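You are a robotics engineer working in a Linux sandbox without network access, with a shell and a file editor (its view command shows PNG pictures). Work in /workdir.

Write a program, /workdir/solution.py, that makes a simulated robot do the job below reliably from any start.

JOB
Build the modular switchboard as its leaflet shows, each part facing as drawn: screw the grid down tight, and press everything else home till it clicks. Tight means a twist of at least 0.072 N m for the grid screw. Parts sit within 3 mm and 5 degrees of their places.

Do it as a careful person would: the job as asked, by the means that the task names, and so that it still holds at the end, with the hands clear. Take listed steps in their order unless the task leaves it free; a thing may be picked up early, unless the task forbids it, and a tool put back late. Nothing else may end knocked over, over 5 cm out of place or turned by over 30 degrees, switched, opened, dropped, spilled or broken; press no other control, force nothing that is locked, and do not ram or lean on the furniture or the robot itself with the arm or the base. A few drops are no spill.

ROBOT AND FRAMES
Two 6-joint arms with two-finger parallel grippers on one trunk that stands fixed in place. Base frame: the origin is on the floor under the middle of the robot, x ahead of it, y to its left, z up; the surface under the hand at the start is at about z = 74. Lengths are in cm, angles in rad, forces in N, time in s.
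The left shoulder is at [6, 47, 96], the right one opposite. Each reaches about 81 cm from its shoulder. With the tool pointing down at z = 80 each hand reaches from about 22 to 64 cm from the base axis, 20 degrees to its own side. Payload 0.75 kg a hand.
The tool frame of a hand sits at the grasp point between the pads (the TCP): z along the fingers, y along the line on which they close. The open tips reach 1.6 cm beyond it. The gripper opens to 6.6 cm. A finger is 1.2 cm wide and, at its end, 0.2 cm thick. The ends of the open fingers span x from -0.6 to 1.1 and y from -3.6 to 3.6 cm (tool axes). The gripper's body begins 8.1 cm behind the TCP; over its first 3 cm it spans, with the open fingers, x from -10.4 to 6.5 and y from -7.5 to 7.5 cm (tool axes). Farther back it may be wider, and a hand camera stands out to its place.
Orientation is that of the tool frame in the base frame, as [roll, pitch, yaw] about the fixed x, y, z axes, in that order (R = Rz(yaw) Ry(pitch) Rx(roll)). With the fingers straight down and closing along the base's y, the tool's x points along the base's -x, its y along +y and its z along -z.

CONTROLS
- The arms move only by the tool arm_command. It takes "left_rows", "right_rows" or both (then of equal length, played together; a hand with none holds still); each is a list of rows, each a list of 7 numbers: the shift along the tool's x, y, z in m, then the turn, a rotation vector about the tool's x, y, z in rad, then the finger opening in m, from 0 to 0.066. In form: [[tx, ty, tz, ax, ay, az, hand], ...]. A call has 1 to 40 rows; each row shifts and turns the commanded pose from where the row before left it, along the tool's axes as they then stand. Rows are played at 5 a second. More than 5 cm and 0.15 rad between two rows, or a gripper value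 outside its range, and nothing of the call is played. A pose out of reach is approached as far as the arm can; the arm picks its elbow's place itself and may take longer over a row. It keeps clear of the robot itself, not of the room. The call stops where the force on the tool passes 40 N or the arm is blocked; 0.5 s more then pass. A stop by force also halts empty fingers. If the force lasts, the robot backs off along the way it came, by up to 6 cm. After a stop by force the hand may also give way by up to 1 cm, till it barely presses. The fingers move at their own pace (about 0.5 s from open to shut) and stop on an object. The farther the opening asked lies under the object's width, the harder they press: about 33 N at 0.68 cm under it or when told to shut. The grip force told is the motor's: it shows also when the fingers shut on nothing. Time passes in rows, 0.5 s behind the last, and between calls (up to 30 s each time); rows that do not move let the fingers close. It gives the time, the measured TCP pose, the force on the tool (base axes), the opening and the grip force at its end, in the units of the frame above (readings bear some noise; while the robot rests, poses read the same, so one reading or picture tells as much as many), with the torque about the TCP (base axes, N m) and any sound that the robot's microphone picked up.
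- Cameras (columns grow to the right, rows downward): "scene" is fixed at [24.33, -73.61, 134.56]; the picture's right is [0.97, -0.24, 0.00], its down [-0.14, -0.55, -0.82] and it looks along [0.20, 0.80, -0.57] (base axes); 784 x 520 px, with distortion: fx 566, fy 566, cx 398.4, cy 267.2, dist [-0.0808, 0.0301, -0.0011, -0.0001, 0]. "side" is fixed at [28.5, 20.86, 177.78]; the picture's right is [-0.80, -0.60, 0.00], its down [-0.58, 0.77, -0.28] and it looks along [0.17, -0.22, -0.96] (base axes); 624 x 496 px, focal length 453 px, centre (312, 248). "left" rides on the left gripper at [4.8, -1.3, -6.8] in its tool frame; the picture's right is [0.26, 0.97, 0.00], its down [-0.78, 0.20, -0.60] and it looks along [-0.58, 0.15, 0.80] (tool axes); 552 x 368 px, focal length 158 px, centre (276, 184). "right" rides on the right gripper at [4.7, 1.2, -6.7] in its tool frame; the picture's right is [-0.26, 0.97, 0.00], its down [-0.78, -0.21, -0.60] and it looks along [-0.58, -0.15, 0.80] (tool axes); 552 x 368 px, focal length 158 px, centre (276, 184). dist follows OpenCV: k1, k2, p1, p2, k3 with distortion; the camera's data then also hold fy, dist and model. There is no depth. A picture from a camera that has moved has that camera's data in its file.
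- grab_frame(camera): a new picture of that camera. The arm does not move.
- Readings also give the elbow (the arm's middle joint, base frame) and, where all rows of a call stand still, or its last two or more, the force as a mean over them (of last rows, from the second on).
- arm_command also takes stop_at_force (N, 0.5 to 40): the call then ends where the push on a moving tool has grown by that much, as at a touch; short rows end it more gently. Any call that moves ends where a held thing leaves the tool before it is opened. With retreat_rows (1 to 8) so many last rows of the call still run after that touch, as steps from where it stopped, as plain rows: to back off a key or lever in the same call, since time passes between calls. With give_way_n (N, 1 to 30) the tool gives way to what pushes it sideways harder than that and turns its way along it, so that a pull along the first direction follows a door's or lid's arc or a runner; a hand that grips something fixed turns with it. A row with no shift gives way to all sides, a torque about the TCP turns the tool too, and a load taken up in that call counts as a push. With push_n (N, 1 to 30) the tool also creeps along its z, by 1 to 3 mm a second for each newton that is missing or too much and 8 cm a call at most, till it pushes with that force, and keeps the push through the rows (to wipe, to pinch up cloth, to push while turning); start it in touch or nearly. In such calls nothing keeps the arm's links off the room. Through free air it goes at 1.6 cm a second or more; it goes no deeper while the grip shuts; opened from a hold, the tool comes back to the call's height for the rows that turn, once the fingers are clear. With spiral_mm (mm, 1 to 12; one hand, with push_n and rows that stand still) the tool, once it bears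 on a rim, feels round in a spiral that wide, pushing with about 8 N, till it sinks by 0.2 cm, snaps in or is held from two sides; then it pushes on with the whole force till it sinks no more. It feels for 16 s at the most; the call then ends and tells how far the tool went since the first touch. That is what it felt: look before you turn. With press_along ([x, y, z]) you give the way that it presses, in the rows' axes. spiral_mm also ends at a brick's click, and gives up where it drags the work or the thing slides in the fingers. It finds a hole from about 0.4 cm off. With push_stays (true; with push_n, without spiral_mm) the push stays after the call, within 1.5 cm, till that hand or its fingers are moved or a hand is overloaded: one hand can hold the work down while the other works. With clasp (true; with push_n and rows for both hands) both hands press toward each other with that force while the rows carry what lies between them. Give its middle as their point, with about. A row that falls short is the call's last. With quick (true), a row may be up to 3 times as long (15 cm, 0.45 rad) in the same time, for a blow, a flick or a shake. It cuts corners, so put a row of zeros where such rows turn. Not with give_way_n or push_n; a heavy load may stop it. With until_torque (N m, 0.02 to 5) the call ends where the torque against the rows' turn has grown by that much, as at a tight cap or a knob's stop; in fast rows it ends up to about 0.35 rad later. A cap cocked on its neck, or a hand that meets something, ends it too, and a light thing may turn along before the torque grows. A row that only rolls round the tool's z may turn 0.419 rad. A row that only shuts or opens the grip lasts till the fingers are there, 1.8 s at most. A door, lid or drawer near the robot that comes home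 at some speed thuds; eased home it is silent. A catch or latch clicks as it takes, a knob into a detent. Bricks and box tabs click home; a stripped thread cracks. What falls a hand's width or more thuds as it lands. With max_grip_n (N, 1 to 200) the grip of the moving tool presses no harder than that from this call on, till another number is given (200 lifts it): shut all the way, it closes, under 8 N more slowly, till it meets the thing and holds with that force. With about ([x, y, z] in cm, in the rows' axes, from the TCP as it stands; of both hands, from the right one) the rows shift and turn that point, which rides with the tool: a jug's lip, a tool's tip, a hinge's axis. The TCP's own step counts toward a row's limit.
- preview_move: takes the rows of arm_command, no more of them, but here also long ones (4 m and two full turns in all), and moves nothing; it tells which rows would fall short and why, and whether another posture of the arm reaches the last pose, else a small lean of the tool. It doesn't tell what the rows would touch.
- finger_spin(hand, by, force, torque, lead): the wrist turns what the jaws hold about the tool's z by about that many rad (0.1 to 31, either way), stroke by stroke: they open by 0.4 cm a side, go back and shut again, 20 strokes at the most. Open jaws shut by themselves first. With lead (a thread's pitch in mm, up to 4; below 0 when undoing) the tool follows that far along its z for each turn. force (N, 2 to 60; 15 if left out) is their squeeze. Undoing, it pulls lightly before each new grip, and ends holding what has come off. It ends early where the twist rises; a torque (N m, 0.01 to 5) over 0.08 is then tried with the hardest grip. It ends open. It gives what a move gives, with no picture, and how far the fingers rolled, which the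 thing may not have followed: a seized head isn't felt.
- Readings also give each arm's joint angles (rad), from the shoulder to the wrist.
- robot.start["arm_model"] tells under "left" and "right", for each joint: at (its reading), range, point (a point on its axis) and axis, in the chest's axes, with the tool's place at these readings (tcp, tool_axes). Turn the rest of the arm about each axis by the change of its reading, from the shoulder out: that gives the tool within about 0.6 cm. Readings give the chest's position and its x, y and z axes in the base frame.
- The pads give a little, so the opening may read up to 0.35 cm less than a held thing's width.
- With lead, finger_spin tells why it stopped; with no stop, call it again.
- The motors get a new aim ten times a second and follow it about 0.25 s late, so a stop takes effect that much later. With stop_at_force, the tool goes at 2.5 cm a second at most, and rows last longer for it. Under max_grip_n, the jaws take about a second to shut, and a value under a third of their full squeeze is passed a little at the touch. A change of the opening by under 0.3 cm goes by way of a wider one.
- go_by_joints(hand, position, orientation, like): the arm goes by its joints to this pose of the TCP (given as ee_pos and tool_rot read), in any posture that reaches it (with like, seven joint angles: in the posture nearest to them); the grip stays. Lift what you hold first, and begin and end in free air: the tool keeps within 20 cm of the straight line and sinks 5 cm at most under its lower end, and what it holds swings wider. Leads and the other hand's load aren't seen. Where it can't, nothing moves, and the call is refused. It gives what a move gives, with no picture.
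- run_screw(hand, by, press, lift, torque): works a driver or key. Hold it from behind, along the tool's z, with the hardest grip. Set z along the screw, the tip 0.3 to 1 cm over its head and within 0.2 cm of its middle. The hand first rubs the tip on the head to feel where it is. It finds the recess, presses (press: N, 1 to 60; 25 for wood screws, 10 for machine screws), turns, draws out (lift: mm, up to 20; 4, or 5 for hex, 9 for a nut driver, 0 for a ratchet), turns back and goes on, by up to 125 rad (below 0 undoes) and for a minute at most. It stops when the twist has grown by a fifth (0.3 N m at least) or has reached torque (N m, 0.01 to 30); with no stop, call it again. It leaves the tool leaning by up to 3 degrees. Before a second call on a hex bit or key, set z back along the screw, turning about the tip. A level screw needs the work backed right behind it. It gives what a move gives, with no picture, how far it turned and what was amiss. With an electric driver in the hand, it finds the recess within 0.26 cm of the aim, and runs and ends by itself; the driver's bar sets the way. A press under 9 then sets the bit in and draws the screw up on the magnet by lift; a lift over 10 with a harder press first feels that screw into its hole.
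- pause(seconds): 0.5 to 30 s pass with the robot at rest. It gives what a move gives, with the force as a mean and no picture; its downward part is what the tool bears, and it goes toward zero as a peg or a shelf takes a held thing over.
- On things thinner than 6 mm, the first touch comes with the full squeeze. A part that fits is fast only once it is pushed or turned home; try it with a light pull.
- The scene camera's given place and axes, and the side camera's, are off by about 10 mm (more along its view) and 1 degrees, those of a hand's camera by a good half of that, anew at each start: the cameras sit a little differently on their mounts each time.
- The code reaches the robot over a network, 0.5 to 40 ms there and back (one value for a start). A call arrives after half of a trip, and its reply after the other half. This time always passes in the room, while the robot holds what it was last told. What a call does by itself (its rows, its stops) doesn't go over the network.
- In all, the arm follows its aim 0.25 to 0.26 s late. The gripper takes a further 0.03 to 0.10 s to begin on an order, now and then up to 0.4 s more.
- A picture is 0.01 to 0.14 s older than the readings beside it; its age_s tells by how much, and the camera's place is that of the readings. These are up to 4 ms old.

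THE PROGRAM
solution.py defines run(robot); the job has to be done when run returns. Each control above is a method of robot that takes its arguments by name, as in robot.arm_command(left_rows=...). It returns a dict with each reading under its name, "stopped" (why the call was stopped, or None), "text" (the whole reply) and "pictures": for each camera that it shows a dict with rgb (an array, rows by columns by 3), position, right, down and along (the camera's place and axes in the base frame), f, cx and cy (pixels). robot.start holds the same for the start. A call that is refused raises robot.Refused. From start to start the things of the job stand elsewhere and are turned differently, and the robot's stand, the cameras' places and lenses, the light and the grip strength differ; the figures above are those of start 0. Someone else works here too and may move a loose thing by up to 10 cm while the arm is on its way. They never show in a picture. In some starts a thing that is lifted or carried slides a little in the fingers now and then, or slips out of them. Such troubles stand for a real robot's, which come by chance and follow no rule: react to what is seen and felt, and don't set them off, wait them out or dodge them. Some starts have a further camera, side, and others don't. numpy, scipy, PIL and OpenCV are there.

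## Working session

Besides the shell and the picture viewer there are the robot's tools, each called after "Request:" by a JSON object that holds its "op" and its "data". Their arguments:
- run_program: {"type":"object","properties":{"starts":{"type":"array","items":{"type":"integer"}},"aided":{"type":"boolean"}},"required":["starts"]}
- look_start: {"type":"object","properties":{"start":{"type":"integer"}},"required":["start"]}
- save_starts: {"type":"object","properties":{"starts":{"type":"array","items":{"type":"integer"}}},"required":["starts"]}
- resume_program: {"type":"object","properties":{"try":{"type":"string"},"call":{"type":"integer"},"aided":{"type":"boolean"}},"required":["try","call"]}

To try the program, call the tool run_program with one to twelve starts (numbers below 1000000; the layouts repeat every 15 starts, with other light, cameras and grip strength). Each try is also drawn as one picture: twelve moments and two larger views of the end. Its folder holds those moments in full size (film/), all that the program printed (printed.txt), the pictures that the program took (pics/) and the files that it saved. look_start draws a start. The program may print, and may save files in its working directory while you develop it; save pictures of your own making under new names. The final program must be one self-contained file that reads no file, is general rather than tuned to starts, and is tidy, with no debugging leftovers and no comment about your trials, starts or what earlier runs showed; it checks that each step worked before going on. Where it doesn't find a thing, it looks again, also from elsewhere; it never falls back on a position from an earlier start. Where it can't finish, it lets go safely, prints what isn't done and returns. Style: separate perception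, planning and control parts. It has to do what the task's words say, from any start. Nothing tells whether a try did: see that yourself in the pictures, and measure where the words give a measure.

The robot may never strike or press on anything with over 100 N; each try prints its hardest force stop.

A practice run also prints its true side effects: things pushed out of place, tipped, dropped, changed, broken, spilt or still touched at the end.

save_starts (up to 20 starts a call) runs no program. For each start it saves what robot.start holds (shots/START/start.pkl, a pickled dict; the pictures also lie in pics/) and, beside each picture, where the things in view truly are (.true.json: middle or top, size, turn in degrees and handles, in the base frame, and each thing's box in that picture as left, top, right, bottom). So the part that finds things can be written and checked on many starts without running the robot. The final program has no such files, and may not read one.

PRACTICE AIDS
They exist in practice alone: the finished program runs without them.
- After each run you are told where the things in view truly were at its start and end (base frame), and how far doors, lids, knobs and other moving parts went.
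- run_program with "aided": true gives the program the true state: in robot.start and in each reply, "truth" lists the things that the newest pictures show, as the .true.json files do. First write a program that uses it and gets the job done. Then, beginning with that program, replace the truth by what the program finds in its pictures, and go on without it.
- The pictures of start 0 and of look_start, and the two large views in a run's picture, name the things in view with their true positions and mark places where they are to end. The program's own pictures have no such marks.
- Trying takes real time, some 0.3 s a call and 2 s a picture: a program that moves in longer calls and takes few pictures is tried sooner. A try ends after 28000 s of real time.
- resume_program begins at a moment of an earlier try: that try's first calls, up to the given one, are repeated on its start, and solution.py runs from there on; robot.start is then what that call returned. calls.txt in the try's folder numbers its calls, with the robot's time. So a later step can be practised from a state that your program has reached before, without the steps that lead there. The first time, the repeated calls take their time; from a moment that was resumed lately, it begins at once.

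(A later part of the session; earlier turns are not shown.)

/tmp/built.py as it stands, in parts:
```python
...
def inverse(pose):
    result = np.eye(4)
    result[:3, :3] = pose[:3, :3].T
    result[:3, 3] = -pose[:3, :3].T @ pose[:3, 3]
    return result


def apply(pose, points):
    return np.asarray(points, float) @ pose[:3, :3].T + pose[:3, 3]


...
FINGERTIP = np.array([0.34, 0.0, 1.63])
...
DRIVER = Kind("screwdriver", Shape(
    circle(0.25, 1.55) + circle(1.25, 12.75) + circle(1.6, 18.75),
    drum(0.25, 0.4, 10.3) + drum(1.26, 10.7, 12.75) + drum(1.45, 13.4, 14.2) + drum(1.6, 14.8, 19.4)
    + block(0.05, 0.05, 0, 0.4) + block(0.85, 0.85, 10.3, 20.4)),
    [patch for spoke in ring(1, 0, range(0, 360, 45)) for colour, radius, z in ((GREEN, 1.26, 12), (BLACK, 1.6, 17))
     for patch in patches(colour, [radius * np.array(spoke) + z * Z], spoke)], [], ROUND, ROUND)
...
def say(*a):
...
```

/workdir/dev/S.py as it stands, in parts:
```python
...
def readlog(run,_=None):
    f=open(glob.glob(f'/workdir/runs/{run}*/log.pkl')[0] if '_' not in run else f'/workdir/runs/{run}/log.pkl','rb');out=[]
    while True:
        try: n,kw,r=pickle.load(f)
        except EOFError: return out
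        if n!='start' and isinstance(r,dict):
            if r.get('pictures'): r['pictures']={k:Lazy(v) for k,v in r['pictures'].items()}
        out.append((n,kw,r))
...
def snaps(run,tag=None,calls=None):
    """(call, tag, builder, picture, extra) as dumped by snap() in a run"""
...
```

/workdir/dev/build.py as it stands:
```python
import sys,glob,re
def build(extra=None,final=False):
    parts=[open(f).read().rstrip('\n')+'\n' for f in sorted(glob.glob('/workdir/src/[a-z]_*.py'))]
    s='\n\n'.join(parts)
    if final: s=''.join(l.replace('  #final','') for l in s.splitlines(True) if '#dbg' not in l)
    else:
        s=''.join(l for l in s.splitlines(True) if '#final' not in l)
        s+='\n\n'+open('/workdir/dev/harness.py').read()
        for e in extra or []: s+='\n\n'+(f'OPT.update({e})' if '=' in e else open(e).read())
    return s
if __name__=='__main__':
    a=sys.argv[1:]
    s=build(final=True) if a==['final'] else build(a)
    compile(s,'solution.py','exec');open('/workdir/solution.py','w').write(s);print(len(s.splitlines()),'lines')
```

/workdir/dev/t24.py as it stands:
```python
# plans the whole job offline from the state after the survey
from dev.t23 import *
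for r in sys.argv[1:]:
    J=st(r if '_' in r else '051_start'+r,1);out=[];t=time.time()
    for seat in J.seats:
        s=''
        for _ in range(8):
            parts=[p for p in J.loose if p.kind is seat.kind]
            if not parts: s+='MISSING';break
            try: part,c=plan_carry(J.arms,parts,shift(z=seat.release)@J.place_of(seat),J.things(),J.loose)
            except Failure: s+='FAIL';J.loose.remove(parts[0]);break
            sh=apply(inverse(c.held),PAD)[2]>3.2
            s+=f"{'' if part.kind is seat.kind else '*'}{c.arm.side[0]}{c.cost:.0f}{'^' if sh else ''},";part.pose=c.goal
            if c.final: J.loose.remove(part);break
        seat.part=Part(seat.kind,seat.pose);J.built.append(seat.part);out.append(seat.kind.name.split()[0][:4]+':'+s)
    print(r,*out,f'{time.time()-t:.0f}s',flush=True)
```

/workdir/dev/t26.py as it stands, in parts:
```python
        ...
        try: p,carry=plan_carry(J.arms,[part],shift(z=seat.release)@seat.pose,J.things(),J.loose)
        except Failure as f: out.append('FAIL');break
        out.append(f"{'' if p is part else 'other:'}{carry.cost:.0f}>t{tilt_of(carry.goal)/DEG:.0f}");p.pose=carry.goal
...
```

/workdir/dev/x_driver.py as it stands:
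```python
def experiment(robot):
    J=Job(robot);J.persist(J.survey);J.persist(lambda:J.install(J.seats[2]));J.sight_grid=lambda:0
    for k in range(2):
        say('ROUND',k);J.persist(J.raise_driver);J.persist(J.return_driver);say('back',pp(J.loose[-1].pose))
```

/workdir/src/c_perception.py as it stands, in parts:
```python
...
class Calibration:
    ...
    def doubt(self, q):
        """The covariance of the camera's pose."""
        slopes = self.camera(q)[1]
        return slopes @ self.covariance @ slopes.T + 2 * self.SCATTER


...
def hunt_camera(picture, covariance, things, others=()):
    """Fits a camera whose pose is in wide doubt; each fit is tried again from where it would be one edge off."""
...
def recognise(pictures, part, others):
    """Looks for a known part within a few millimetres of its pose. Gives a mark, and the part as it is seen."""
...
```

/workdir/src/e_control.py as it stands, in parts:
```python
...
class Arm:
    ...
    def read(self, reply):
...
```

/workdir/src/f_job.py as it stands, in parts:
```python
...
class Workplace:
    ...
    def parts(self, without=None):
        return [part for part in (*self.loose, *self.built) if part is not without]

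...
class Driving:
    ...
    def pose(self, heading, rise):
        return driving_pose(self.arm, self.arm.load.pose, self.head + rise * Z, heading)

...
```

```bash
cd /workdir; cat /tmp/t26.txt; for s in 0 8 14 10; do echo == $s; sed -n '/ROUND 0/,$p' runs/062_start$s/say.txt | grep -v confirm | sed 's/\[\[.*//' | cut -c1-90; done
```

```text
1.0 bar [ 17.3 -20.4   0.7] t0 14>t0 2>t0 8s 
1.1 screw [  5.2 -27.3   0.3] t81 other:5>t0 other:5>t0 21>t0 109s 
1.2 switch [ -5.8 -13.8   1.7] t0 other:5>t0 2>t0 5s 
Traceback (most recent call last):
  File "/workdir/dev/t26.py", line 17, in <module>
    out.append(f"{'' if p is part else 'other:'}{carry.cost:.0f}>t{tilt_of(carry.goal)/DEG:.0f}");p.pose=carry.goal
                                                                   ~~~~~~~^^^^^^^^^^^^
  File "/tmp/built.py", line 86, in tilt_of
    return np.arccos(np.clip(pose[2, 2], -1, 1))
                             ~~~~^^^^^^
TypeError: 'NoneType' object is not subscriptable
== 0
[168] ROUND 0
[168] PLAN driver 1.73 [15.34 -9.62 0.66] 
[171] END clock 246.7 real 249.55 cpu 29.33 MB 228
== 8
[173] ROUND 0
[173] PLAN driver 0.71 [15.25 -9.67 0.67] 
[176] END clock 251.1 real 250.49 cpu 28.69 MB 229
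== 14
[165] ROUND 0
[165] PLAN driver -7.44 [15.27 -9.73 0.7 ] 
[168] END clock 246.5 real 241.12 cpu 30.9 MB 223
== 10
[176] ROUND 0
[176] PLAN driver -9.23 [15.32 -9.6 0.63] 
[180] END clock 254.9 real 258.52 cpu 32.68 MB 223
```

```bash
cd /workdir && sed -i 's/;J.sight_grid=lambda:0//' dev/x_driver.py && python3 dev/build.py dev/x_driver.py fails=5 clock=1000 && sed -i "s/^        except Failure as f: out.append('FAIL');break/&\n        if np.isinf(carry.cost): out.append('FAIL');break/" dev/t26.py && sed -i "s/^            except Failure: s+='FAIL';J.loose.remove(parts\[0\]);break/&\n            if np.isinf(c.cost): s+='FAIL';J.loose.remove(parts[0]);break/" dev/t24.py && (timeout 3000 python3 -m dev.t26 > /tmp/t26.txt 2>&1 &)
```

```text
3085 lines
```

Request:
{"op": "run_program", "data": {"starts": [0,8,14,10], "aided": true}}

```text
start 0: the program ran to its end; ended at 649 s after 430 calls; force stops 0; side effects: none; picture: runs/063_start0/film.png
truly, at the start (base frame, cm): grey module grid middle [46.2, 29.0, 77.6], turned -90.0 degrees; blue neutral bar middle [63.4, -24.4, 75.9], turned 100.0 degrees; green earth bar middle [64.2, -16.2, 75.9], turned 2.0 degrees; grid screw middle [36.2, -9.9, 74.9], turned 55.0 degrees; grid screw middle [51.0, -24.6, 76.1], turned -160.0 degrees; amber indicator module middle [44.2, -21.4, 76.9], turned 79.0 degrees; white rocker switch middle [48.7, -15.3, 76.9], turned -62.0 degrees; white rocker switch middle [42.2, -14.8, 76.9], turned -164.0 degrees; white rocker switch middle [38.3, -32.8, 76.9], turned 166.0 degrees; fan regulator middle [58.2, -33.0, 77.4], turned -90.0 degrees; red power switch middle [44.9, -34.1, 76.9], turned 104.0 degrees; socket module middle [56.7, -26.5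, 76.9], turned -178.0 degrees; cream blank module middle [50.9, -34.8, 76.9], turned 155.0 degrees; white rocker switch middle [54.9, -19.7, 76.9], turned -4.0 degrees; grey bell push middle [38.5, -21.8, 76.9], turned 4.0 degrees; white cover plate middle [61.8, 29.0, 77.7], turned -90.0 degrees
truly, at the end (base frame, cm): grey module grid middle [50.2, 2.0, 79.5], turned -90.0 degrees; blue neutral bar middle [63.4, -24.4, 75.9], turned 100.0 degrees; green earth bar middle [64.2, -16.2, 75.9], turned 2.0 degrees; grid screw middle [36.2, -9.9, 74.9], turned 55.0 degrees; amber indicator module middle [44.2, -21.4, 76.9], turned 79.0 degrees; white rocker switch middle [48.7, -15.3, 76.9], turned -62.0 degrees; white rocker switch middle [42.2, -14.8, 76.9], turned -164.0 degrees; white rocker switch middle [38.3, -32.8, 76.9], turned 166.0 degrees; fan regulator middle [58.2, -33.0, 77.4], turned -90.0 degrees; red power switch middle [44.9, -34.1, 76.9], turned 104.0 degrees; socket module middle [56.7, -26.5, 76.9], turned -178.0 degrees; cream blank module middle [50.9, -34.8, 76.9], turned 155.0 degrees; white rocker switch middle [54.9, -19.7, 76.9], turned -4.0 degrees; grey bell push middle [38.5, -21.8, 76.9], turned 4.0 degrees; white cover plate middle [61.8, 29.0, 77.7], turned -90.0 degrees; black regulator knob middle [56.1, -12.3, 75.9], turned -59.0 degrees

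start 8: the program ran to its end; ended at 428 s after 294 calls; force stops 0; side effects: none; picture: runs/063_start8/film.png
truly, at the start (base frame, cm): grey module grid middle [46.2, 29.0, 77.6], turned -90.0 degrees; blue neutral bar middle [59.2, -14.2, 75.9], turned -170.0 degrees; green earth bar middle [61.2, -18.6, 75.9], turned -173.0 degrees; grid screw middle [65.4, -12.8, 76.1], turned 28.0 degrees; grid screw middle [68.4, -27.6, 76.1], turned 89.0 degrees; amber indicator module middle [50.0, -21.2, 76.9], turned -90.0 degrees; white rocker switch middle [41.5, -13.9, 76.9], turned -10.0 degrees; white rocker switch middle [50.0, -27.4, 76.9], turned -90.0 degrees; white rocker switch middle [40.5, -35.1, 76.9], turned 0.0 degrees; fan regulator middle [56.5, -33.8, 77.4], turned -70.0 degrees; red power switch middle [39.0, -27.1, 76.9], turned 143.0 degrees; socket module middle [59.7, -25.3, 76.9], turned -131.0 degrees; cream blank module middle [47.0, -33.6, 76.9], turned -158.0 degrees; white rocker switch middle [47.5, -13.8, 76.9], turned 128.0 degrees; grey bell push middle [36.7, -9.2, 75.7], turned 7.0 degrees; white cover plate middle [61.8, 29.0, 77.7], turned -90.0 degrees
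truly, at the end (base frame, cm): grey module grid middle [50.2, 2.0, 79.5], turned -90.0 degrees; blue neutral bar middle [59.2, -14.2, 75.9], turned -170.0 degrees; green earth bar middle [61.2, -18.6, 75.9], turned -173.0 degrees; grid screw middle [65.4, -12.8, 76.1], turned 28.0 degrees; grid screw middle [68.4, -27.6, 76.1], turned 89.0 degrees; amber indicator module middle [50.0, -21.2, 76.9], turned -90.0 degrees; white rocker switch middle [41.5, -13.9, 76.9], turned -10.0 degrees; white rocker switch middle [50.0, -27.4, 76.9], turned -90.0 degrees; white rocker switch middle [40.5, -35.1, 76.9], turned 0.0 degrees; fan regulator middle [56.5, -33.8, 77.4], turned -70.0 degrees; red power switch middle [39.0, -27.1, 76.9], turned 142.0 degrees; socket module middle [59.7, -25.3, 76.9], turned -131.0 degrees; cream blank module middle [47.0, -33.6, 76.9], turned -158.0 degrees; white rocker switch middle [47.5, -13.8, 76.9], turned 128.0 degrees; grey bell push middle [36.7, -9.2, 75.7], turned 7.0 degrees; white cover plate middle [61.8, 29.0, 77.7], turned -90.0 degrees

start 14: the program ran to its end; ended at 539 s after 384 calls; force stops 0; side effects: modular kit is still touched; picture: runs/063_start14/film.png
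truly, at the start (base frame, cm): grey module grid middle [41.2, 29.0, 77.6], turned -90.0 degrees; blue neutral bar middle [59.3, -12.6, 75.9], turned -178.0 degrees; green earth bar middle [62.2, -18.5, 75.9], turned -90.0 degrees; grid screw middle [56.5, -5.6, 76.1], turned 154.0 degrees; grid screw middle [39.4, -29.3, 76.1], turned -119.0 degrees; amber indicator module middle [43.8, -17.6, 76.9], turned 70.0 degrees; white rocker switch middle [51.6, -11.9, 76.9], turned 85.0 degrees; white rocker switch middle [52.9, -24.4, 76.9], turned 119.0 degrees; white rocker switch middle [47.5, -34.1, 76.9], turned 29.0 degrees; fan regulator middle [46.2, -23.6, 77.4], turned -103.0 degrees; red power switch middle [31.8, -30.6, 75.7], turned -6.0 degrees; socket module middle [62.0, -36.0, 76.9], turned -131.0 degrees; cream blank module middle [35.3, -14.2, 76.9], turned 66.0 degrees; white rocker switch middle [55.7, -1.1, 76.9], turned -2.0 degrees; grey bell push middle [37.5, -21.2, 76.9], turned -90.0 degrees; white cover plate middle [56.8, 29.0, 77.7], turned -90.0 degrees
truly, at the end (base frame, cm): grey module grid middle [45.1, 2.0, 79.5], turned -90.0 degrees; blue neutral bar middle [59.3, -12.6, 75.9], turned -178.0 degrees; green earth bar middle [62.2, -18.5, 75.9], turned -90.0 degrees; grid screw middle [56.5, -5.6, 76.1], turned 154.0 degrees; grid screw middle [39.4, -29.3, 76.1], turned -119.0 degrees; amber indicator module middle [43.8, -17.6, 76.9], turned 70.0 degrees; white rocker switch middle [51.6, -11.9, 76.9], turned 85.0 degrees; white rocker switch middle [52.9, -24.4, 76.9], turned 119.0 degrees; white rocker switch middle [47.5, -34.1, 76.9], turned 29.0 degrees; fan regulator middle [46.2, -23.6, 77.4], turned -103.0 degrees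; red power switch middle [31.8, -30.6, 75.7], turned -6.0 degrees; socket module middle [62.0, -36.0, 76.9], turned -131.0 degrees; cream blank module middle [35.3, -14.2, 76.9], turned 66.0 degrees; white rocker switch middle [55.7, -1.1, 76.9], turned -2.0 degrees; grey bell push middle [37.5, -21.2, 76.9], turned -90.0 degrees; white cover plate middle [56.8, 29.0, 77.7], turned -90.0 degrees

start 10: the program ran to its end; ended at 346 s after 242 calls; force stops 0; side effects: none; picture: runs/063_start10/film.png
truly, at the start (base frame, cm): grey module grid middle [36.2, 24.0, 77.6], turned -90.0 degrees; blue neutral bar middle [52.2, -23.5, 75.9], turned -90.0 degrees; green earth bar middle [57.2, -23.5, 75.9], turned -90.0 degrees; amber indicator module middle [37.9, -25.2, 76.9], turned 108.0 degrees; white rocker switch middle [32.8, -25.9, 76.9], turned 4.0 degrees; white rocker switch middle [40.0, -32.4, 76.9], turned -90.0 degrees; white rocker switch middle [42.5, -19.3, 76.9], turned 107.0 degrees; fan regulator middle [50.3, -39.0, 77.4], turned -120.0 degrees; red power switch middle [29.6, -19.6, 76.9], turned -55.0 degrees; socket module middle [46.9, -25.9, 76.9], turned 57.0 degrees; cream blank module middle [40.1, -36.3, 76.9], turned -90.0 degrees; white rocker switch middle [49.3, -33.4, 76.9], turned 92.0 degrees; grey bell push middle [28.3, -12.6, 76.9], turned -91.0 degrees; white cover plate middle [51.8, 24.0, 77.7], turned -90.0 degrees; black regulator knob middle [53.6, -17.0, 75.9], turned 178.0 degrees; wooden wall box middle [40.2, -3.0, 77.7], turned -90.0 degrees
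truly, at the end (base frame, cm): grey module grid middle [40.2, -3.1, 79.5], turned -90.0 degrees; blue neutral bar middle [52.2, -23.5, 75.9], turned -90.0 degrees; green earth bar middle [57.2, -23.5, 75.9], turned -90.0 degrees; grid screw middle [29.6, -24.7, 76.1], turned -138.0 degrees; amber indicator module middle [37.9, -25.2, 76.9], turned 108.0 degrees; white rocker switch middle [32.8, -25.9, 76.9], turned 4.0 degrees; white rocker switch middle [40.0, -32.4, 76.9], turned -90.0 degrees; white rocker switch middle [42.5, -19.3, 76.9], turned 107.0 degrees; fan regulator middle [50.3, -39.0, 77.4], turned -120.0 degrees; red power switch middle [29.6, -19.6, 76.9], turned -55.0 degrees; socket module middle [46.9, -25.9, 76.9], turned 57.0 degrees; cream blank module middle [40.1, -36.3, 76.9], turned -90.0 degrees; white rocker switch middle [49.3, -33.4, 76.9], turned 92.0 degrees; grey bell push middle [28.3, -12.6, 76.9], turned -90.0 degrees; white cover plate middle [51.7, 24.0, 77.7], turned -90.0 degrees; black regulator knob middle [53.6, -17.0, 75.9], turned 178.0 degrees
```

```bash
cd /workdir; cat /tmp/t26.txt; for s in 0 8 14 10; do echo == $s; sed -n '/ROUND 0/,$p' runs/063_start$s/say.txt | grep -v "confirm\|look\| grid" | sed 's/\[\[.*//' | cut -c1-90; done
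```

```text
1.0 bar [ 17.3 -20.4   0.7] t0 14>t0 2>t0 9s 
1.1 screw [  5.2 -27.3   0.3] t81 other:5>t0 other:5>t0 21>t0 119s 
1.2 switch [ -5.8 -13.8   1.7] t0 other:5>t0 2>t0 4s 
1.4 switch [-3.  -5.3  1.7] t87 FAIL 21s 
1.7 none 
12.0 socket [ -4.2 -20.2   1.7] t178 other:5>t0 other:5>t0 other:5>t0 35>t90 12>t0 166s 
12.1 bar [ 12.3 -20.3   0.7] t0 11>t0 3>t0 6s 
12.6 screw [ -0.6 -36.4   0.3] t80 FAIL 10s 
12.7 screw [  9.6 -17.6   0.3] t81 36>t0 1>t0 6s 
12.9 grid [-2.2 14.1  4.8] t9 0>t0 0s 
2.0 switch [-1.1  1.1  2. ] t71 10>t0 0>t0 3s 
2.2 screw [1.6 1.6 0.9] t60 5>t0 0s 
2.4 bar [  8.8 -15.8   0.7] t0 12>t0 5>t0 5s 
2.5 indicator [ 4.4 -0.2  1.7] t86 FAIL 21s 
2.6 push [ 2.1 -5.   1.7] t84 38>t0 0>t0 16s 
2.7 bar [ 17.2 -20.5   0.7] t0 17>t0 4>t0 8s 
2.8 switch [-1.   1.4  1.7] t86 20>t0 3>t0 67s 
3.3 switch [ 10.9 -21.9   1.7] t0 9>t0 4>t0 6s 
3.5 screw [ 14.1 -32.    0.3] t40 19>t0 47s 
3.8 indicator [-5.  -9.3  6.6] t9 3>t0 0s 
3.9 plate [ 8.9 20.9  3.1] t13 1>t0 0s 
4.0 switch [ -2.8 -15.9   1.7] t38 other:10>t0 7>t0 0>t0 15s 
4.1 socket [  3.2 -15.7   1.7] t14 12>t0 1>t0 3s 
4.2 screw [ 6.8 -9.   4.9] t110 other:5>t0 other:5>t0 68>t81 20>t0 82s 
4.6 screw [ 6.8 -9.   4.9] t81 23>t0 0>t0 7s 
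6.1 screw [ 3.7 -9.7  4.4] t100 other:5>t0 other:5>t0 40>t0 0>t0 24s 
== 0
[171] ROUND 0
[171] PLAN driver 2.08 [15.24 -9.65 0.68] 
[181] at <10 -20 59|-0.2 -0.5 -0.3> [-6. 4.3 17.1]
[181] lost screwdriver [15.31 -9.58 0.74] y5.3 t87.4
[181] FAILURE something keeps the hand from the screwdriver
[200] identify screwdriver [15.22 -9.61 0.69] y-0.4 t87.1 [(0.78, '[15.35 -9.67 0.68] y-0.
[200] found screwdriver [15.35 -9.67 0.68] y-0.0 t87.0 0.0
[200] PLAN driver 0.74 [15.35 -9.67 0.68] 
[212] at <12 -7 57|-0.4 -0.2 -0.1> [-8.7 6.6 17.1]
[212] lost screwdriver [14.93 -9.6 0.81] y3.8 t87.3
[212] FAILURE something keeps the hand from the screwdriver
[231] identify screwdriver [14.99 -9.61 0.72] y-1.5 t87.1 [(0.77, '[14.94 -9.67 0.63] y-1.
[231] found screwdriver [14.94 -9.67 0.63] y-1.8 t86.8 0.0
[231] PLAN driver 1.07 [14.94 -9.67 0.63] 
[241] at <10 -11 50|-0.1 -0.2 -0.1> [-16.6 8.7 11. ]
[241] lost screwdriver [14.86 -9.58 0.79] y4.0 t87.0
[241] FAILURE something keeps the hand from the screwdriver
[260] identify screwdriver [15.01 -9.6 0.69] y-1.4 t87.0 [(0.77, '[15.16 -9.67 0.67] y-0.9
[260] found screwdriver [15.16 -9.67 0.67] y-0.9 t86.9 0.0
[260] PLAN driver 0.46 [15.16 -9.67 0.67] 
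[270] at <8 2 11|0.2 -0.1 -0.1> [-4. 1. 1.6]
[273] held 50 66 <7 -29 -5|0.3 0.1 -0.8> w 3.07
[280] set down <12 -2 45|-0.2 -0.5 0.0> [-1.9 2.2 13.1]
[282] PLAN driver -19.22 [-4. 13.15 2.84] 
[290] at <2 -4 7|-0.1 -0.0 -0.0> [-5.3 1.9 1.7]
[293] held 62 78 <-2 -1 12|0.0 -0.8 -0.1> w 3.14
[307] set down <6 4 9|0.2 -0.1 0.0> [-1.3 0.8 6. ]
[310] PLAN driver -9.2 [-4.05 13.15 2.84] 
[318] at <3 -2 -2|-0.0 0.1 0.1> [-4.5 -0.1 1.9]
[321] held 51 60 <-10 -48 24|0.5 -0.8 -1.3> w 2.5
[329] set down <-11 4 35|0.3 0.1 -0.2> [-1.3 0.8 0.7]
[332] lost screwdriver [15.24 -9.65 0.68] y4.4 t87.2
[332] FAILURE the screwdriver is not where it was
[351] identify screwdriver [15.26 -9.76 0.68] y-1.5 t86.9 [(0.64, '[15.33 -9.77 0.74] y-1.
[399] identify screwdriver [14.96 -9.8 0.65] y-3.3 t86.9 [(0.71, '[15.21 -9.75 0.74] y-1.9
[399] found screwdriver [15.21 -9.75 0.74] y-1.9 t87.1 0.0
[405] back [15.21 -9.75 0.74] y-1.9 t87.1
[405] ROUND 1
[405] PLAN driver 2.09 [15.21 -9.75 0.74] 
[413] at <7 8 5|0.0 0.0 0.2> [-10.2 4.9 2.7]
[414] width 2.4
[416] FAILURE the fingers missed the screwdriver
[417] PLAN driver -0.14 [15.2 -9.7 0.93] 
[427] at <11 8 11|-0.0 -0.3 0.1> [13.3 -6.2 -3.8]
[428] width 2.43
[430] LAST FAILURE the fingers missed the screwdriver
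[430] too many failures
[430] END clock 648.8 real 777.88 cpu 115.36 MB 348
== 8
[168] ROUND 0
[168] PLAN driver 1.47 [15.33 -9.68 0.68] 
[171] lost screwdriver [15.33 -9.68 0.68] y5.9 t87.1
[171] FAILURE the screwdriver is not where it was
[190] identify screwdriver [15.25 -9.66 0.73] y-0.6 t87.3 [(0.81, '[15.44 -9.7 0.73] y0.5 
[190] found screwdriver [15.44 -9.7 0.73] y0.5 t87.2 0.0
[190] PLAN driver 1.29 [15.44 -9.7 0.73] 
[199] at <1 -15 70|-0.2 -0.0 -0.0> [-14.7 7.4 10.5]
[199] lost screwdriver [14.9 -9.54 0.85] y4.2 t87.4
[199] FAILURE something keeps the hand from the screwdriver
[218] identify screwdriver [15.33 -9.71 0.62] y-0.4 t86.8 [(0.83, '[15.44 -9.69 0.68] y0.4
[218] found screwdriver [15.44 -9.69 0.68] y0.4 t86.9 0.0
[218] PLAN driver -0.06 [15.44 -9.69 0.68] 
[221] lost screwdriver [15.44 -9.69 0.68] y6.5 t86.9
[221] FAILURE the screwdriver is not where it was
[240] identify screwdriver [15.25 -9.69 0.73] y-0.7 t87.3 [(0.8, '[15.04 -9.7 0.65] y-1.4 
[240] found screwdriver [15.04 -9.7 0.65] y-1.4 t86.9 0.0
[240] PLAN driver 1.24 [15.04 -9.7 0.65] 
[250] at <17 -3 43|-0.2 -0.0 -0.2> [1.7 -0.1 4.6]
[250] lost screwdriver [15.33 -9.55 0.63] y5.2 t86.8
[250] FAILURE something keeps the hand from the screwdriver
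[269] identify screwdriver [14.17 -9.67 0.69] y-5.0 t87.0 [(0.75, '[14.24 -9.69 0.72] y-4.
[269] found screwdriver [14.24 -9.69 0.72] y-4.6 t87.0 0.0
[269] PLAN driver 2.11 [14.24 -9.69 0.72] 
[272] lost screwdriver [14.24 -9.69 0.72] y0.6 t87.0
[272] FAILURE the screwdriver is not where it was
[291] identify screwdriver [14.14 -9.68 0.73] y-5.1 t87.0 [(0.84, '[14.36 -9.69 0.66] y-4.
[291] found screwdriver [14.36 -9.69 0.66] y-4.0 t86.7 0.0
[291] PLAN driver 1.69 [14.36 -9.69 0.66] 
[294] lost screwdriver [14.36 -9.69 0.66] y1.6 t86.7
[294] LAST FAILURE the screwdriver is not where it was
[294] too many failures
[294] END clock 428.4 real 513.1 cpu 61.86 MB 230
== 14
[174] ROUND 0
[174] PLAN driver -7.5 [15.41 -9.67 0.56] 
[183] at <25 -2 76|-0.6 -0.4 0.4> [-3.6 3.9 13.5]
[183] lost screwdriver [15.47 -9.84 0.63] y15.1 t86.8
[183] FAILURE something keeps the hand from the screwdriver
[202] identify screwdriver [15.26 -9.7 0.71] y-0.5 t87.2 [(0.87, '[15.36 -9.71 0.71] y-0.2
[202] found screwdriver [15.36 -9.71 0.71] y-0.2 t87.0 0.0
[202] PLAN driver -7.33 [15.36 -9.71 0.71] 
[212] at <17 -10 63|-0.3 -0.4 0.4> [-5.2 3.6 14.4]
[212] lost screwdriver [15.32 -9.48 0.8 ] y12.4 t87.3
[212] FAILURE something keeps the hand from the screwdriver
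[231] identify screwdriver [15.25 -9.7 0.72] y-0.6 t87.0 [(0.76, '[15.29 -9.72 0.75] y-0.7
[231] found screwdriver [15.29 -9.72 0.75] y-0.7 t87.0 0.0
[231] PLAN driver -7.59 [15.29 -9.72 0.75] 
[241] at <1 -13 25|-0.5 -0.3 0.2> [-6.3 2.2 7.3]
[244] held 42 57 <73 -18 -19|0.1 0.8 -0.4> w 2.85
[251] set down <-0 -0 20|-0.2 0.1 0.0> [-6.9 1.9 7.8]
[253] PLAN driver -19.22 [-4. 13.15 2.84] 
[261] at <1 6 -0|0.0 -0.0 0.1> [1.4 0.4 1.8]
[264] held 64 78 <2 -1 13|-0.4 -1.3 0.1> w 3.07
[278] set down <1 -5 34|-0.1 -0.1 0.0> [-2.6 1.3 14.8]
[281] PLAN driver -10.49 [-3.9 13.01 2.8 ] 
[289] at <4 2 -5|0.0 0.0 0.0> [-3.6 1.1 1.1]
[290] width 2.45
[292] FAILURE the fingers missed the screwdriver
[293] PLAN driver -11.25 [-3.84 12.96 2.91] 
[301] at <-0 9 -3|0.1 0.2 0.2> [-3.2 0. 2.5]
[304] held 49 62 <11 -19 -39|0.1 1.1 -0.5> w 2.51
[312] set down <27 -2 33|-0.3 -0.3 0.3> [12.9 -7.8 -3.2]
[321] back [15.39 -9.89 0.53] y12.9 t86.6
[321] ROUND 1
[321] PLAN driver -6.97 [15.39 -9.89 0.53] 
[330] at <34 -6 87|-0.5 -0.5 0.1> [-6.3 4.7 12.1]
[330] lost screwdriver [15.34 -9.85 0.58] y12.7 t86.6
[330] FAILURE something keeps the hand from the screwdriver
[349] identify screwdriver [15.18 -9.72 0.73] y-0.6 t87.1 [(0.74, '[15.16 -9.73 0.75] y-0.
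[349] found screwdriver [15.16 -9.73 0.75] y-0.6 t87.0 0.0
[349] PLAN driver -7.77 [15.16 -9.73 0.75] 
[357] at <51 18 68|-0.3 -0.8 0.1> [0.4 1.5 9.8]
[357] lost screwdriver [15.28 -10.66 0.73] y11.0 t87.0
[357] FAILURE something keeps the hand from the screwdriver
[376] identify screwdriver [15.15 -9.72 0.7 ] y-0.8 t87.0 [(0.71, '[15.18 -9.74 0.81] y-0.
[376] found screwdriver [15.18 -9.74 0.81] y-0.7 t87.1 0.0
[376] PLAN driver -7.95 [15.18 -9.74 0.81] 
[384] at <9 -22 79|-0.1 -0.4 -0.3> [-7.2 5.1 9.4]
[384] lost screwdriver [15. -9.77 0.87] y9.2 t87.2
[384] LAST FAILURE something keeps the hand from the screwdriver
[384] too many failures
[384] END clock 539.1 real 665.72 cpu 70.27 MB 222
== 10
[165] ROUND 0
[165] PLAN driver -9.6 [15.16 -9.66 0.64] 
[176] at <2 -9 24|-0.2 -0.1 0.0> [-8.9 6.1 5.1]
[177] width 2.42
[179] FAILURE the fingers missed the screwdriver
[180] PLAN driver -9.58 [15.06 -9.58 0.66] 
[190] at <9 1 16|-0.1 0.1 -0.0> [-6.6 6.3 5.4]
[191] width 2.44
[193] FAILURE the fingers missed the screwdriver
[194] PLAN driver -9.58 [14.48 -9.51 0.69] 
[206] at <-5 -8 16|-0.0 -0.2 -0.2> [-0.8 1.3 13.9]
[207] width 2.42
[209] FAILURE the fingers missed the screwdriver
[210] PLAN driver -9.58 [14.75 -9.5 0.71] 
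[221] at <-7 -10 15|-0.0 0.0 -0.0> [-5.1 4.5 11.9]
[222] width 2.42
[224] FAILURE the fingers missed the screwdriver
[225] PLAN driver -9.66 [15.45 -9.35 0.74] 
[228] FAILURE the screwdriver or a part beside it lies otherwise than it seemed
[229] PLAN driver -10.14 [16.59 -9.32 0.75] 
[239] at <3 -3 16|-0.1 -0.1 0.2> [1.5 -0.3 11.6]
[240] width 2.42
[242] LAST FAILURE the fingers missed the screwdriver
[242] too many failures
[242] END clock 346.5 real 439.51 cpu 48.87 MB 223
```

```bash
cd /workdir && python3 -m dev.show 063_start0:178,189,194 063_start14:180,191,199 063_start10:172,200 063_start8:171
```

```text
(no output)
```

View /workdir/v/a.png

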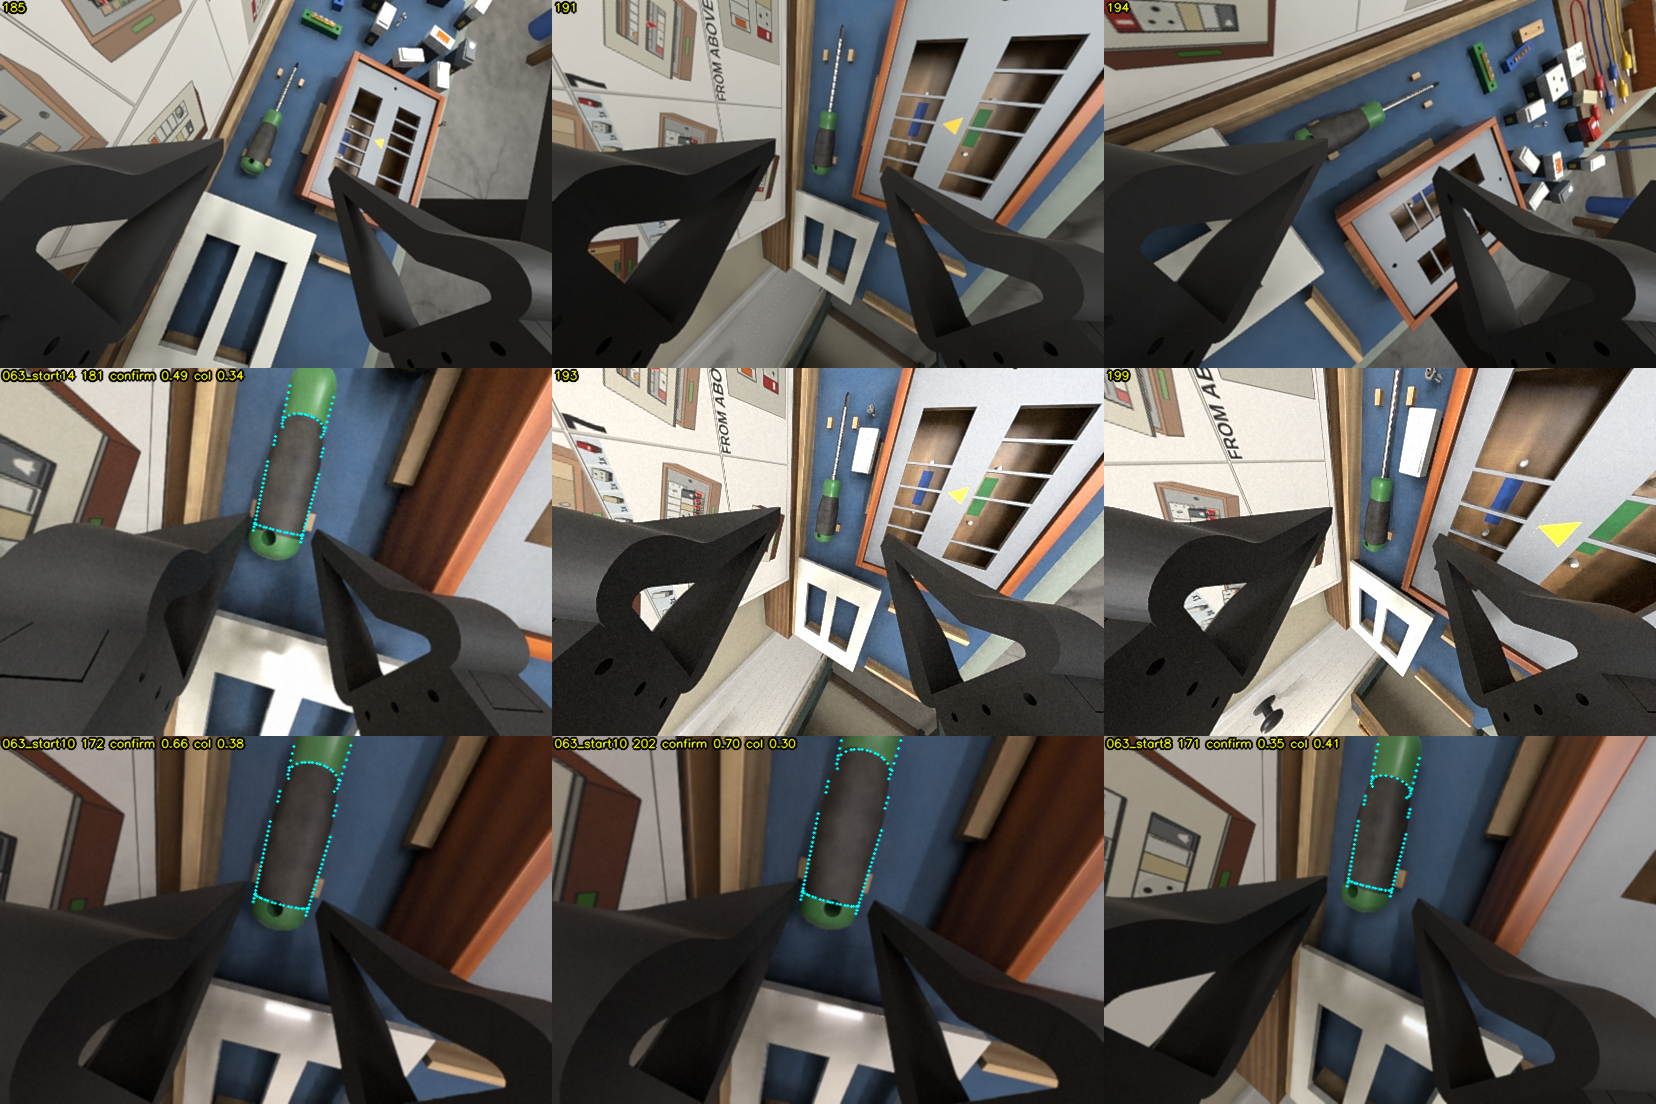

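```bash
cd /workdir && cat > /tmp/a.py <<'EOF'
from dev.S import *
import dev.S as S;S._SAY[0]=''
for run in ('063_start0','063_start8','063_start14','063_start10','057_start45','057_start48','057_start59','057_start50'):
  k=0
  for i,t,J,p,x in snaps(run,'confirm'):
    if x.kind is not DRIVER or x.pose[0,3]<10: continue
    k+=1
    if k>4: break
    f=hunt_camera(p,J.arm.calibration.doubt(p.joints),[J.box,J.bench],J.parts());T=f.pose@inverse(J.arm.calibration.mount)
    e=apply(T,FINGERTIP)-apply(p.tool,FINGERTIP);d=np.sqrt(np.diag(J.arm.calibration.doubt(p.joints))[:3]);p.camera=f.pose;m,s=recognise([p],x,[J.box])
    print(run,i,f.found,f.sought,'err',e,'doubt',d,'post',np.sqrt(np.diag(np.linalg.inv(f.information+np.linalg.inv(J.arm.calibration.doubt(p.joints))))[:3]),round(m,2),s and apply(s.pose,17*Z))
EOF
python3 - < /tmp/a.py; sed -n '/^class Calibration/,/^class \|^def /p' src/*.py
```

```text
063_start0 174 16 27 err [-0.04 -0.62 -0.02] doubt [0.08 0.08 0.08] post [0.04 0.08 0.07] 0.41 [15.43  6.67  1.54]
063_start0 177 11 16 err [0.   0.01 0.01] doubt [0.08 0.08 0.08] post [0.05 0.08 0.06] 0.41 [15.25  7.41  1.52]
063_start0 203 15 26 err [ 0.    0.03 -0.  ] doubt [0.08 0.08 0.08] post [0.05 0.06 0.07] 0.46 [15.41  7.34  1.58]
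063_start0 208 13 16 err [0.   0.01 0.01] doubt [0.08 0.08 0.08] post [0.05 0.08 0.06] 0.48 [15.37  7.38  1.6 ]
063_start8 171 16 25 err [ 0.05 -0.02 -0.02] doubt [0.08 0.08 0.08] post [0.04 0.08 0.07] 0.45 [15.69  7.45  1.55]
063_start8 193 12 24 err [-0.05  0.05 -0.41] doubt [0.08 0.08 0.08] post [0.04 0.05 0.08] 0.62 [15.24  7.45  1.56]
063_start8 197 13 14 err [ 0.07  0.03 -0.06] doubt [0.08 0.08 0.08] post [0.05 0.04 0.06] 0.65 [15.42  7.46  1.58]
063_start8 221 14 23 err [ 0.07 -0.59 -0.03] doubt [0.08 0.08 0.08] post [0.04 0.08 0.07] 0.38 [15.69  7.24  1.61]
063_start14 177 33 36 err [ 0.1   0.   -0.02] doubt [0.08 0.08 0.08] post [0.06 0.06 0.07] 0.61 [15.43  7.1   1.51]
063_start14 181 19 25 err [ 0.14 -0.01 -0.07] doubt [0.08 0.08 0.08] post [0.06 0.08 0.07] 0.56 [15.49  7.12  1.58]
063_start14 205 31 33 err [ 0.11 -0.   -0.04] doubt [0.08 0.08 0.08] post [0.06 0.06 0.07] 0.6 [15.49  7.17  1.59]
063_start14 208 22 25 err [ 0.11  0.02 -0.05] doubt [0.08 0.08 0.08] post [0.06 0.06 0.06] 0.5 [15.52  7.4   1.61]
063_start10 169 29 29 err [-0.11 -0.6  -0.02] doubt [0.08 0.08 0.08] post [0.06 0.08 0.06] 0.75 [15.21  6.76  1.55]
063_start10 172 13 16 err [-0.2  -1.11 -0.06] doubt [0.08 0.08 0.08] post [0.06 0.08 0.06] 0.66 [15.13  6.29  1.51]
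063_start10 183 29 31 err [-0.09 -0.58 -0.03] doubt [0.08 0.08 0.08] post [0.06 0.08 0.06] 0.72 [15.01  6.82  1.51]
063_start10 186 9 16 err [-0.11 -0.56 -0.02] doubt [0.08 0.08 0.08] post [0.06 0.08 0.06] 0.78 [14.99  6.9   1.52]
057_start45 666 16 16 err [ 0.1  -0.01 -0.04] doubt [0.08 0.08 0.08] post [0.05 0.08 0.06] 0.57 [15.45  7.33  1.72]
057_start45 669 7 7 err [ 0.04 -0.57 -0.12] doubt [0.08 0.08 0.08] post [0.05 0.08 0.06] 0.67 [15.25  6.79  2.  ]
057_start45 1000 9 9 err [0.13 0.54 0.  ] doubt [0.08 0.08 0.08] post [0.05 0.08 0.06] 0.55 [15.62  7.65  2.27]
057_start48 520 27 29 err [ 0.02 -0.54 -0.07] doubt [0.08 0.08 0.08] post [0.06 0.07 0.07] 0.5 [15.39  6.74  1.49]
057_start48 523 10 18 err [ 0.   -0.54 -0.11] doubt [0.08 0.08 0.08] post [0.06 0.08 0.07] 0.61 [15.31  6.86  1.77]
057_start48 676 26 30 err [ 0.01 -0.55 -0.08] doubt [0.08 0.08 0.08] post [0.06 0.08 0.07] 0.67 [15.27  6.85  1.57]
057_start48 679 11 18 err [ 0.03 -0.55 -0.14] doubt [0.08 0.08 0.08] post [0.06 0.08 0.06] 0.66 [15.38  6.85  1.65]
057_start59 496 25 26 err [ 0.14  0.04 -0.05] doubt [0.08 0.08 0.08] post [0.06 0.08 0.07] 0.55 [15.59  7.2   1.64]
057_start59 499 15 15 err [ 0.16  0.02 -0.07] doubt [0.08 0.08 0.08] post [0.06 0.08 0.07] 0.64 [15.56  7.31  2.04]
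057_start59 524 15 18 err [ 0.12 -0.   -0.06] doubt [0.08 0.08 0.08] post [0.06 0.08 0.07] 0.6 [15.52  7.2   1.78]
057_start59 527 11 17 err [ 0.19  0.52 -0.03] doubt [0.08 0.08 0.08] post [0.06 0.08 0.06] 0.71 [15.61  7.78  2.05]
057_start50 488 36 44 err [-0.04 -1.07 -0.14] doubt [0.08 0.08 0.08] post [0.06 0.08 0.06] 0.75 [15.26  6.1   1.57]
057_start50 491 24 27 err [ 0.07 -0.01 -0.07] doubt [0.08 0.08 0.08] post [0.07 0.07 0.05] 0.75 [15.41  7.18  1.79]
057_start50 704 31 37 err [ 0.03 -0.55 -0.12] doubt [0.07 0.08 0.08] post [0.06 0.07 0.06] 0.78 [15.43  6.61  1.66]
class Calibration:
    """Where one arm's tool and camera truly are, learnt from pictures of its fingers and of the bench."""

    OFFSETS, SAG, ORIGIN, MOUNT = slice(0, 6), slice(6, 12), slice(12, 15), slice(15, 21)
    PRIOR = np.array([0.04, 0.02, 0.02, 0.05, 0.05, 0.05] + [0.01] * 6 + [30, 30, 0.5] + [0.7] * 3 + [0.012] * 3)
    SCATTER = spread(0.05, 0.05, 0.05, 0.003, 0.003, 0.003)

    def __init__(self, linkage, given_mount):
        self.linkage, self.given_mount = linkage, given_mount
        self.guess = np.zeros(len(self.PRIOR))
        self.guess[self.ORIGIN] = 45, 0, MAT_HEIGHT
        self.values, self.covariance = self.guess.copy(), spread(*self.PRIOR)
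        self.stiffness = np.linalg.inv(self.covariance)
        self.views = []

    @property
    def mount(self):
        return nudged(self.given_mount, self.values[self.MOUNT])

    @property
    def base(self):
        """The robot's base frame in the work frame."""
        return shift(*-self.values[self.ORIGIN])

    def error(self, q):
        return self.values[self.OFFSETS] + self.values[self.SAG] * self.linkage.weight_levers(q)

    def tool(self, q):
        return self.base @ self.linkage.pose(q + self.error(q))

    def joints(self, tools):
        """What the motors read when the tool is at these poses of the work frame."""
        true = self.linkage.joints(inverse(self.base) @ tools)
        return true - self.error(true - self.error(true))

    def camera(self, q):
        """The camera's pose, and its step for a unit change of each calibration value."""
        tool, motion = self.linkage.motion(q + self.error(q))
        camera = tool @ self.mount
        motion = lever(camera[:3, 3] - tool[:3, 3]) @ motion
        return self.base @ camera, np.hstack([motion, motion * self.linkage.weight_levers(q), -np.eye(6, 3),
                                              np.kron(np.eye(2), tool[:3, :3])])

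    def learn_mount(self, mount, information):
        known = np.linalg.inv(np.linalg.inv(information + np.eye(6)) + spread(*[0.015] * 3, *[0.002] * 3))
        block_of = self.MOUNT, self.MOUNT
        self.stiffness[block_of] = np.diag(self.PRIOR[self.MOUNT] ** -2) + known
        self.values[self.MOUNT] = self.guess[self.MOUNT] = difference(mount, self.given_mount)
        self.covariance = np.linalg.inv(self.stiffness)

    def learn_view(self, q, camera, information):
        self.views.append((q, camera, np.linalg.inv(np.linalg.inv(information + 1e-3 * np.eye(6)) + self.SCATTER)))
        if len(self.views) > 60:
            del self.views[20]
        for _ in range(4 if len(self.views) < 12 else 1):
            stiffness, pull = self.stiffness.copy(), self.stiffness @ (self.guess - self.values)
            for joints, seen, weight in self.views:
                expected, slopes = self.camera(joints)
                miss = difference(seen, expected)
                if len(self.views) > 8:
                    weight = weight / np.sqrt(1 + miss @ weight @ miss / 12)
                stiffness += slopes.T @ weight @ slopes
                pull += slopes.T @ weight @ miss
            self.covariance = np.linalg.inv(stiffness)
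            self.values = self.values + self.covariance @ pull

    def revise(self, pictures, things):
        """Learns anew from all these pictures, each fitted with the knowledge of all. Tells how well they fit."""
        fits = []
        for picture in pictures:
            picture.camera = self.camera(picture.joints)[0]
            fits.append(hunt_camera(picture, 4 * self.doubt(picture.joints), things))
            picture.camera = fits[-1].pose
        self.views = []
        for picture, fit in zip(pictures, fits):
            if fit.share > 0.75:
                self.learn_view(picture.joints, fit.pose, fit.information)
        return np.median([fit.share for fit in fits])

    def doubt(self, q):
        """The covariance of the camera's pose."""
        slopes = self.camera(q)[1]
        return slopes @ self.covariance @ slopes.T + 2 * self.SCATTER


def locate(pictures, thing, covariance, reaches, others=()):
```

```bash
cd /workdir && cat > /tmp/a.py <<'EOF'
from dev.S import *
import dev.S as S,re;S._SAY[0]=''
for run in ('063_start0','063_start8','063_start14','063_start10','057_start45','057_start48','057_start59','057_start50','054_start6'):
  LG=readlog(run);J=None
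  for i,t,K,p,x in snaps(run,'confirm'):
    if x.kind is DRIVER: J=K;break
  L=open(f'runs/{run}/say.txt').read().split('\n');a=J.arms[0]
  for k,l in enumerate(L):
    m=re.match(r'\[(\d+)\] at (<[^|]*)',l)
    if m and 'screwdriver' in L[k-1]:
        i=int(m[1]);a.read(LG[i][2]);T=a.tool
        if T[0,3]<10: continue
        f=[apply(T,FINGERTIP+s*(a.width/2+.1)*Y) for s in(-1,1)];f.sort(key=lambda v:v[0]);w=next((x.split()[-1] for x in L[k+1:k+2] if 'held' in x or 'width' in x),'BLOCK')
        print(run[2:3],run[9:],i,m[2],f[0],f[1],'p%.0f'%np.degrees(np.arcsin(T[2,0])),a.force,a.torque,w)
EOF
python3 - < /tmp/a.py
```

```text
3 0 181 <10 -20 59 [13.64  8.93  0.74] [17.51  8.84  2.76] p20 [-6.   4.3 17.1] [ 0.04  0.6  -0.34] BLOCK
3 0 212 <12 -7 57 [13.86  9.01  0.69] [17.76  8.83  2.69] p20 [-8.7  6.6 17.1] [ 0.06  0.64 -0.37] BLOCK
3 0 241 <10 -11 50 [13.93  9.01  0.71] [17.8   8.77  2.7 ] p19 [-16.6   8.7  11. ] [-0.1   0.3  -0.14] BLOCK
3 0 270 <8 2 11 [13.96  9.17  0.34] [17.78  8.92  2.29] p19 [-4.   1.   1.6] [ 0.03 -0.03  0.  ] 3.07
3 0 413 <7 8 5 [14.19  9.01  0.34] [18.02  8.81  2.28] p24 [-10.2   4.9   2.7] [-0.09 -0.09  0.02] 2.4
3 0 427 <11 8 11 [14.3   8.92  0.32] [18.11  8.75  2.29] p24 [13.3 -6.2 -3.8] [ 0.09  0.1  -0.05] 2.43
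3 8 199 <1 -15 70 [13.66  8.93  0.95] [17.66  8.75  2.72] p25 [-14.7   7.4  10.5] [-0.03  0.39 -0.17] BLOCK
3 8 250 <17 -3 43 [14.23  9.11  0.56] [18.    8.93  2.48] p19 [ 1.7 -0.1  4.6] [ 0.05  0.12 -0.02] BLOCK
3 14 183 <25 -2 76 [13.66  8.6   1.04] [17.91  8.63  1.97] p22 [-3.6  3.9 13.5] [-0.12  0.27 -0.1 ] BLOCK
3 14 212 <17 -10 63 [13.7   8.91  0.93] [17.89  8.88  1.85] p22 [-5.2  3.6 14.4] [-0.31  0.21 -0.01] BLOCK
3 14 241 <1 -13 25 [13.63  9.52  0.46] [17.77  9.48  1.59] p17 [-6.3  2.2  7.3] [-0.15  0.06  0.03] 2.85
3 14 330 <34 -6 87 [13.79  8.66  1.03] [17.95  8.63  2.18] p16 [-6.3  4.7 12.1] [-0.11  0.24 -0.1 ] BLOCK
3 14 357 <51 18 68 [14.04  8.11  0.86] [18.17  8.06  2.03] p17 [0.4 1.5 9.8] [-0.07  0.22 -0.12] BLOCK
3 14 384 <9 -22 79 [13.67  8.65  1.05] [17.86  8.48  2.2 ] p17 [-7.2  5.1  9.4] [-0.09  0.31 -0.15] BLOCK
3 10 176 <2 -9 24 [13.32  8.92  0.56] [17.61  8.84  1.25] p17 [-8.9  6.1  5.1] [-0.2   0.02  0.02] 2.42
3 10 190 <9 1 16 [13.2   9.14  0.47] [17.52  8.96  1.15] p17 [-6.6  6.3  5.4] [ 0.1   0.06 -0.15] 2.44
3 10 206 <-5 -8 16 [13.04  9.04  0.45] [17.43  8.91  1.16] p17 [-0.8  1.3 13.9] [ 0.06  0.55 -0.24] 2.42
3 10 221 <-7 -10 15 [13.11  9.11  0.45] [17.48  9.13  1.15] p17 [-5.1  4.5 11.9] [-0.07  0.3  -0.27] 2.42
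3 10 239 <3 -3 16 [13.05  8.95  0.54] [17.39  9.32  1.02] p17 [ 1.5 -0.3 11.6] [-0.05  0.51 -0.14] 2.42
7 45 671 <20 -1 29 [13.83  8.68  0.86] [17.59  8.53  2.93] p17 [-9.   4.9  3.3] [ 0.01  0.12 -0.03] 1.9
7 48 525 <1 4 51 [13.46  8.72  0.84] [17.68  8.6   1.96] p16 [-16.   11.3   9. ] [ 0.01  0.17 -0.16] BLOCK
7 48 681 <13 9 40 [13.55  8.72  0.85] [17.78  8.65  1.78] p16 [-14.    8.7   5.7] [-0.08  0.06 -0.06] BLOCK
7 48 709 <8 8 66 [13.7   8.88  0.85] [17.78  8.72  2.41] p5 [-7.2  4.4 14.7] [ 0.18  0.56 -0.19] BLOCK
7 48 740 <3 -2 46 [13.6   8.67  0.83] [17.82  8.48  1.96] p16 [-12.7   7.7   8.7] [ 0.05  0.46 -0.13] BLOCK
7 48 771 <6 -10 55 [13.6   8.56  0.88] [17.82  8.37  2.  ] p16 [ 0.6  0.3 11. ] [ 0.12  0.42 -0.13] BLOCK
7 48 799 <9 -25 68 [13.87  8.56  0.82] [17.89  8.33  2.42] p5 [-0.2 -0.5 13.4] [ 0.05  0.46 -0.16] BLOCK
7 48 827 <18 5 22 [14.13  8.88  0.5 ] [18.04  8.59  2.25] p4 [-8.5  6.4  2.7] [0.05 0.12 0.02] 2.9
7 59 501 <5 0 56 [13.66  8.59  1.14] [17.85  8.43  2.48] p14 [-2.6  2.  13.5] [ 0.12  0.55 -0.19] BLOCK
7 59 529 <11 -32 73 [13.95  8.39  1.16] [17.95  8.21  2.74] p5 [ 9.  -7.1  1. ] [0.07 0.27 0.04] BLOCK
7 59 557 <-0 -1 50 [13.86  8.61  1.15] [17.96  8.32  2.72] p12 [-6.1  4.4 10.3] [ 0.19  0.46 -0.19] BLOCK
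7 59 585 <8 -14 61 [13.87  8.46  1.21] [18.    8.23  2.56] p14 [-14.5   8.3   7.5] [-0.06  0.1  -0.07] BLOCK
7 59 613 <25 -21 234 [14.14  8.76  2.53] [18.18  8.3   4.41] p4 [-18.9  12.3  25.5] [ 0.11  0.73 -0.35] BLOCK
7 59 641 <13 -32 227 [14.13  8.36  2.47] [18.1   7.99  4.54] p5 [-18.5  11.9  28.7] [ 0.28  1.05 -0.25] BLOCK
7 59 693 <15 -1 34 [14.01  8.23  1.05] [18.05  7.86  2.42] p18 [-7.1  4.6  2.5] [0.01 0.14 0.  ] 3.27
7 50 493 <10 -12 23 [13.43  5.59  0.45] [17.69  5.55  0.88] p1 [ 1.5 -0.9 -2.7] [ 0.08  0.07 -0.01] 3.29
4 6 32 <-13 -1 -9 [13.2   5.58  0.62] [17.41  5.51  1.46] p21 [-2.9  1.5  2.1] [ 0.12  0.03 -0.04] 3.33
```

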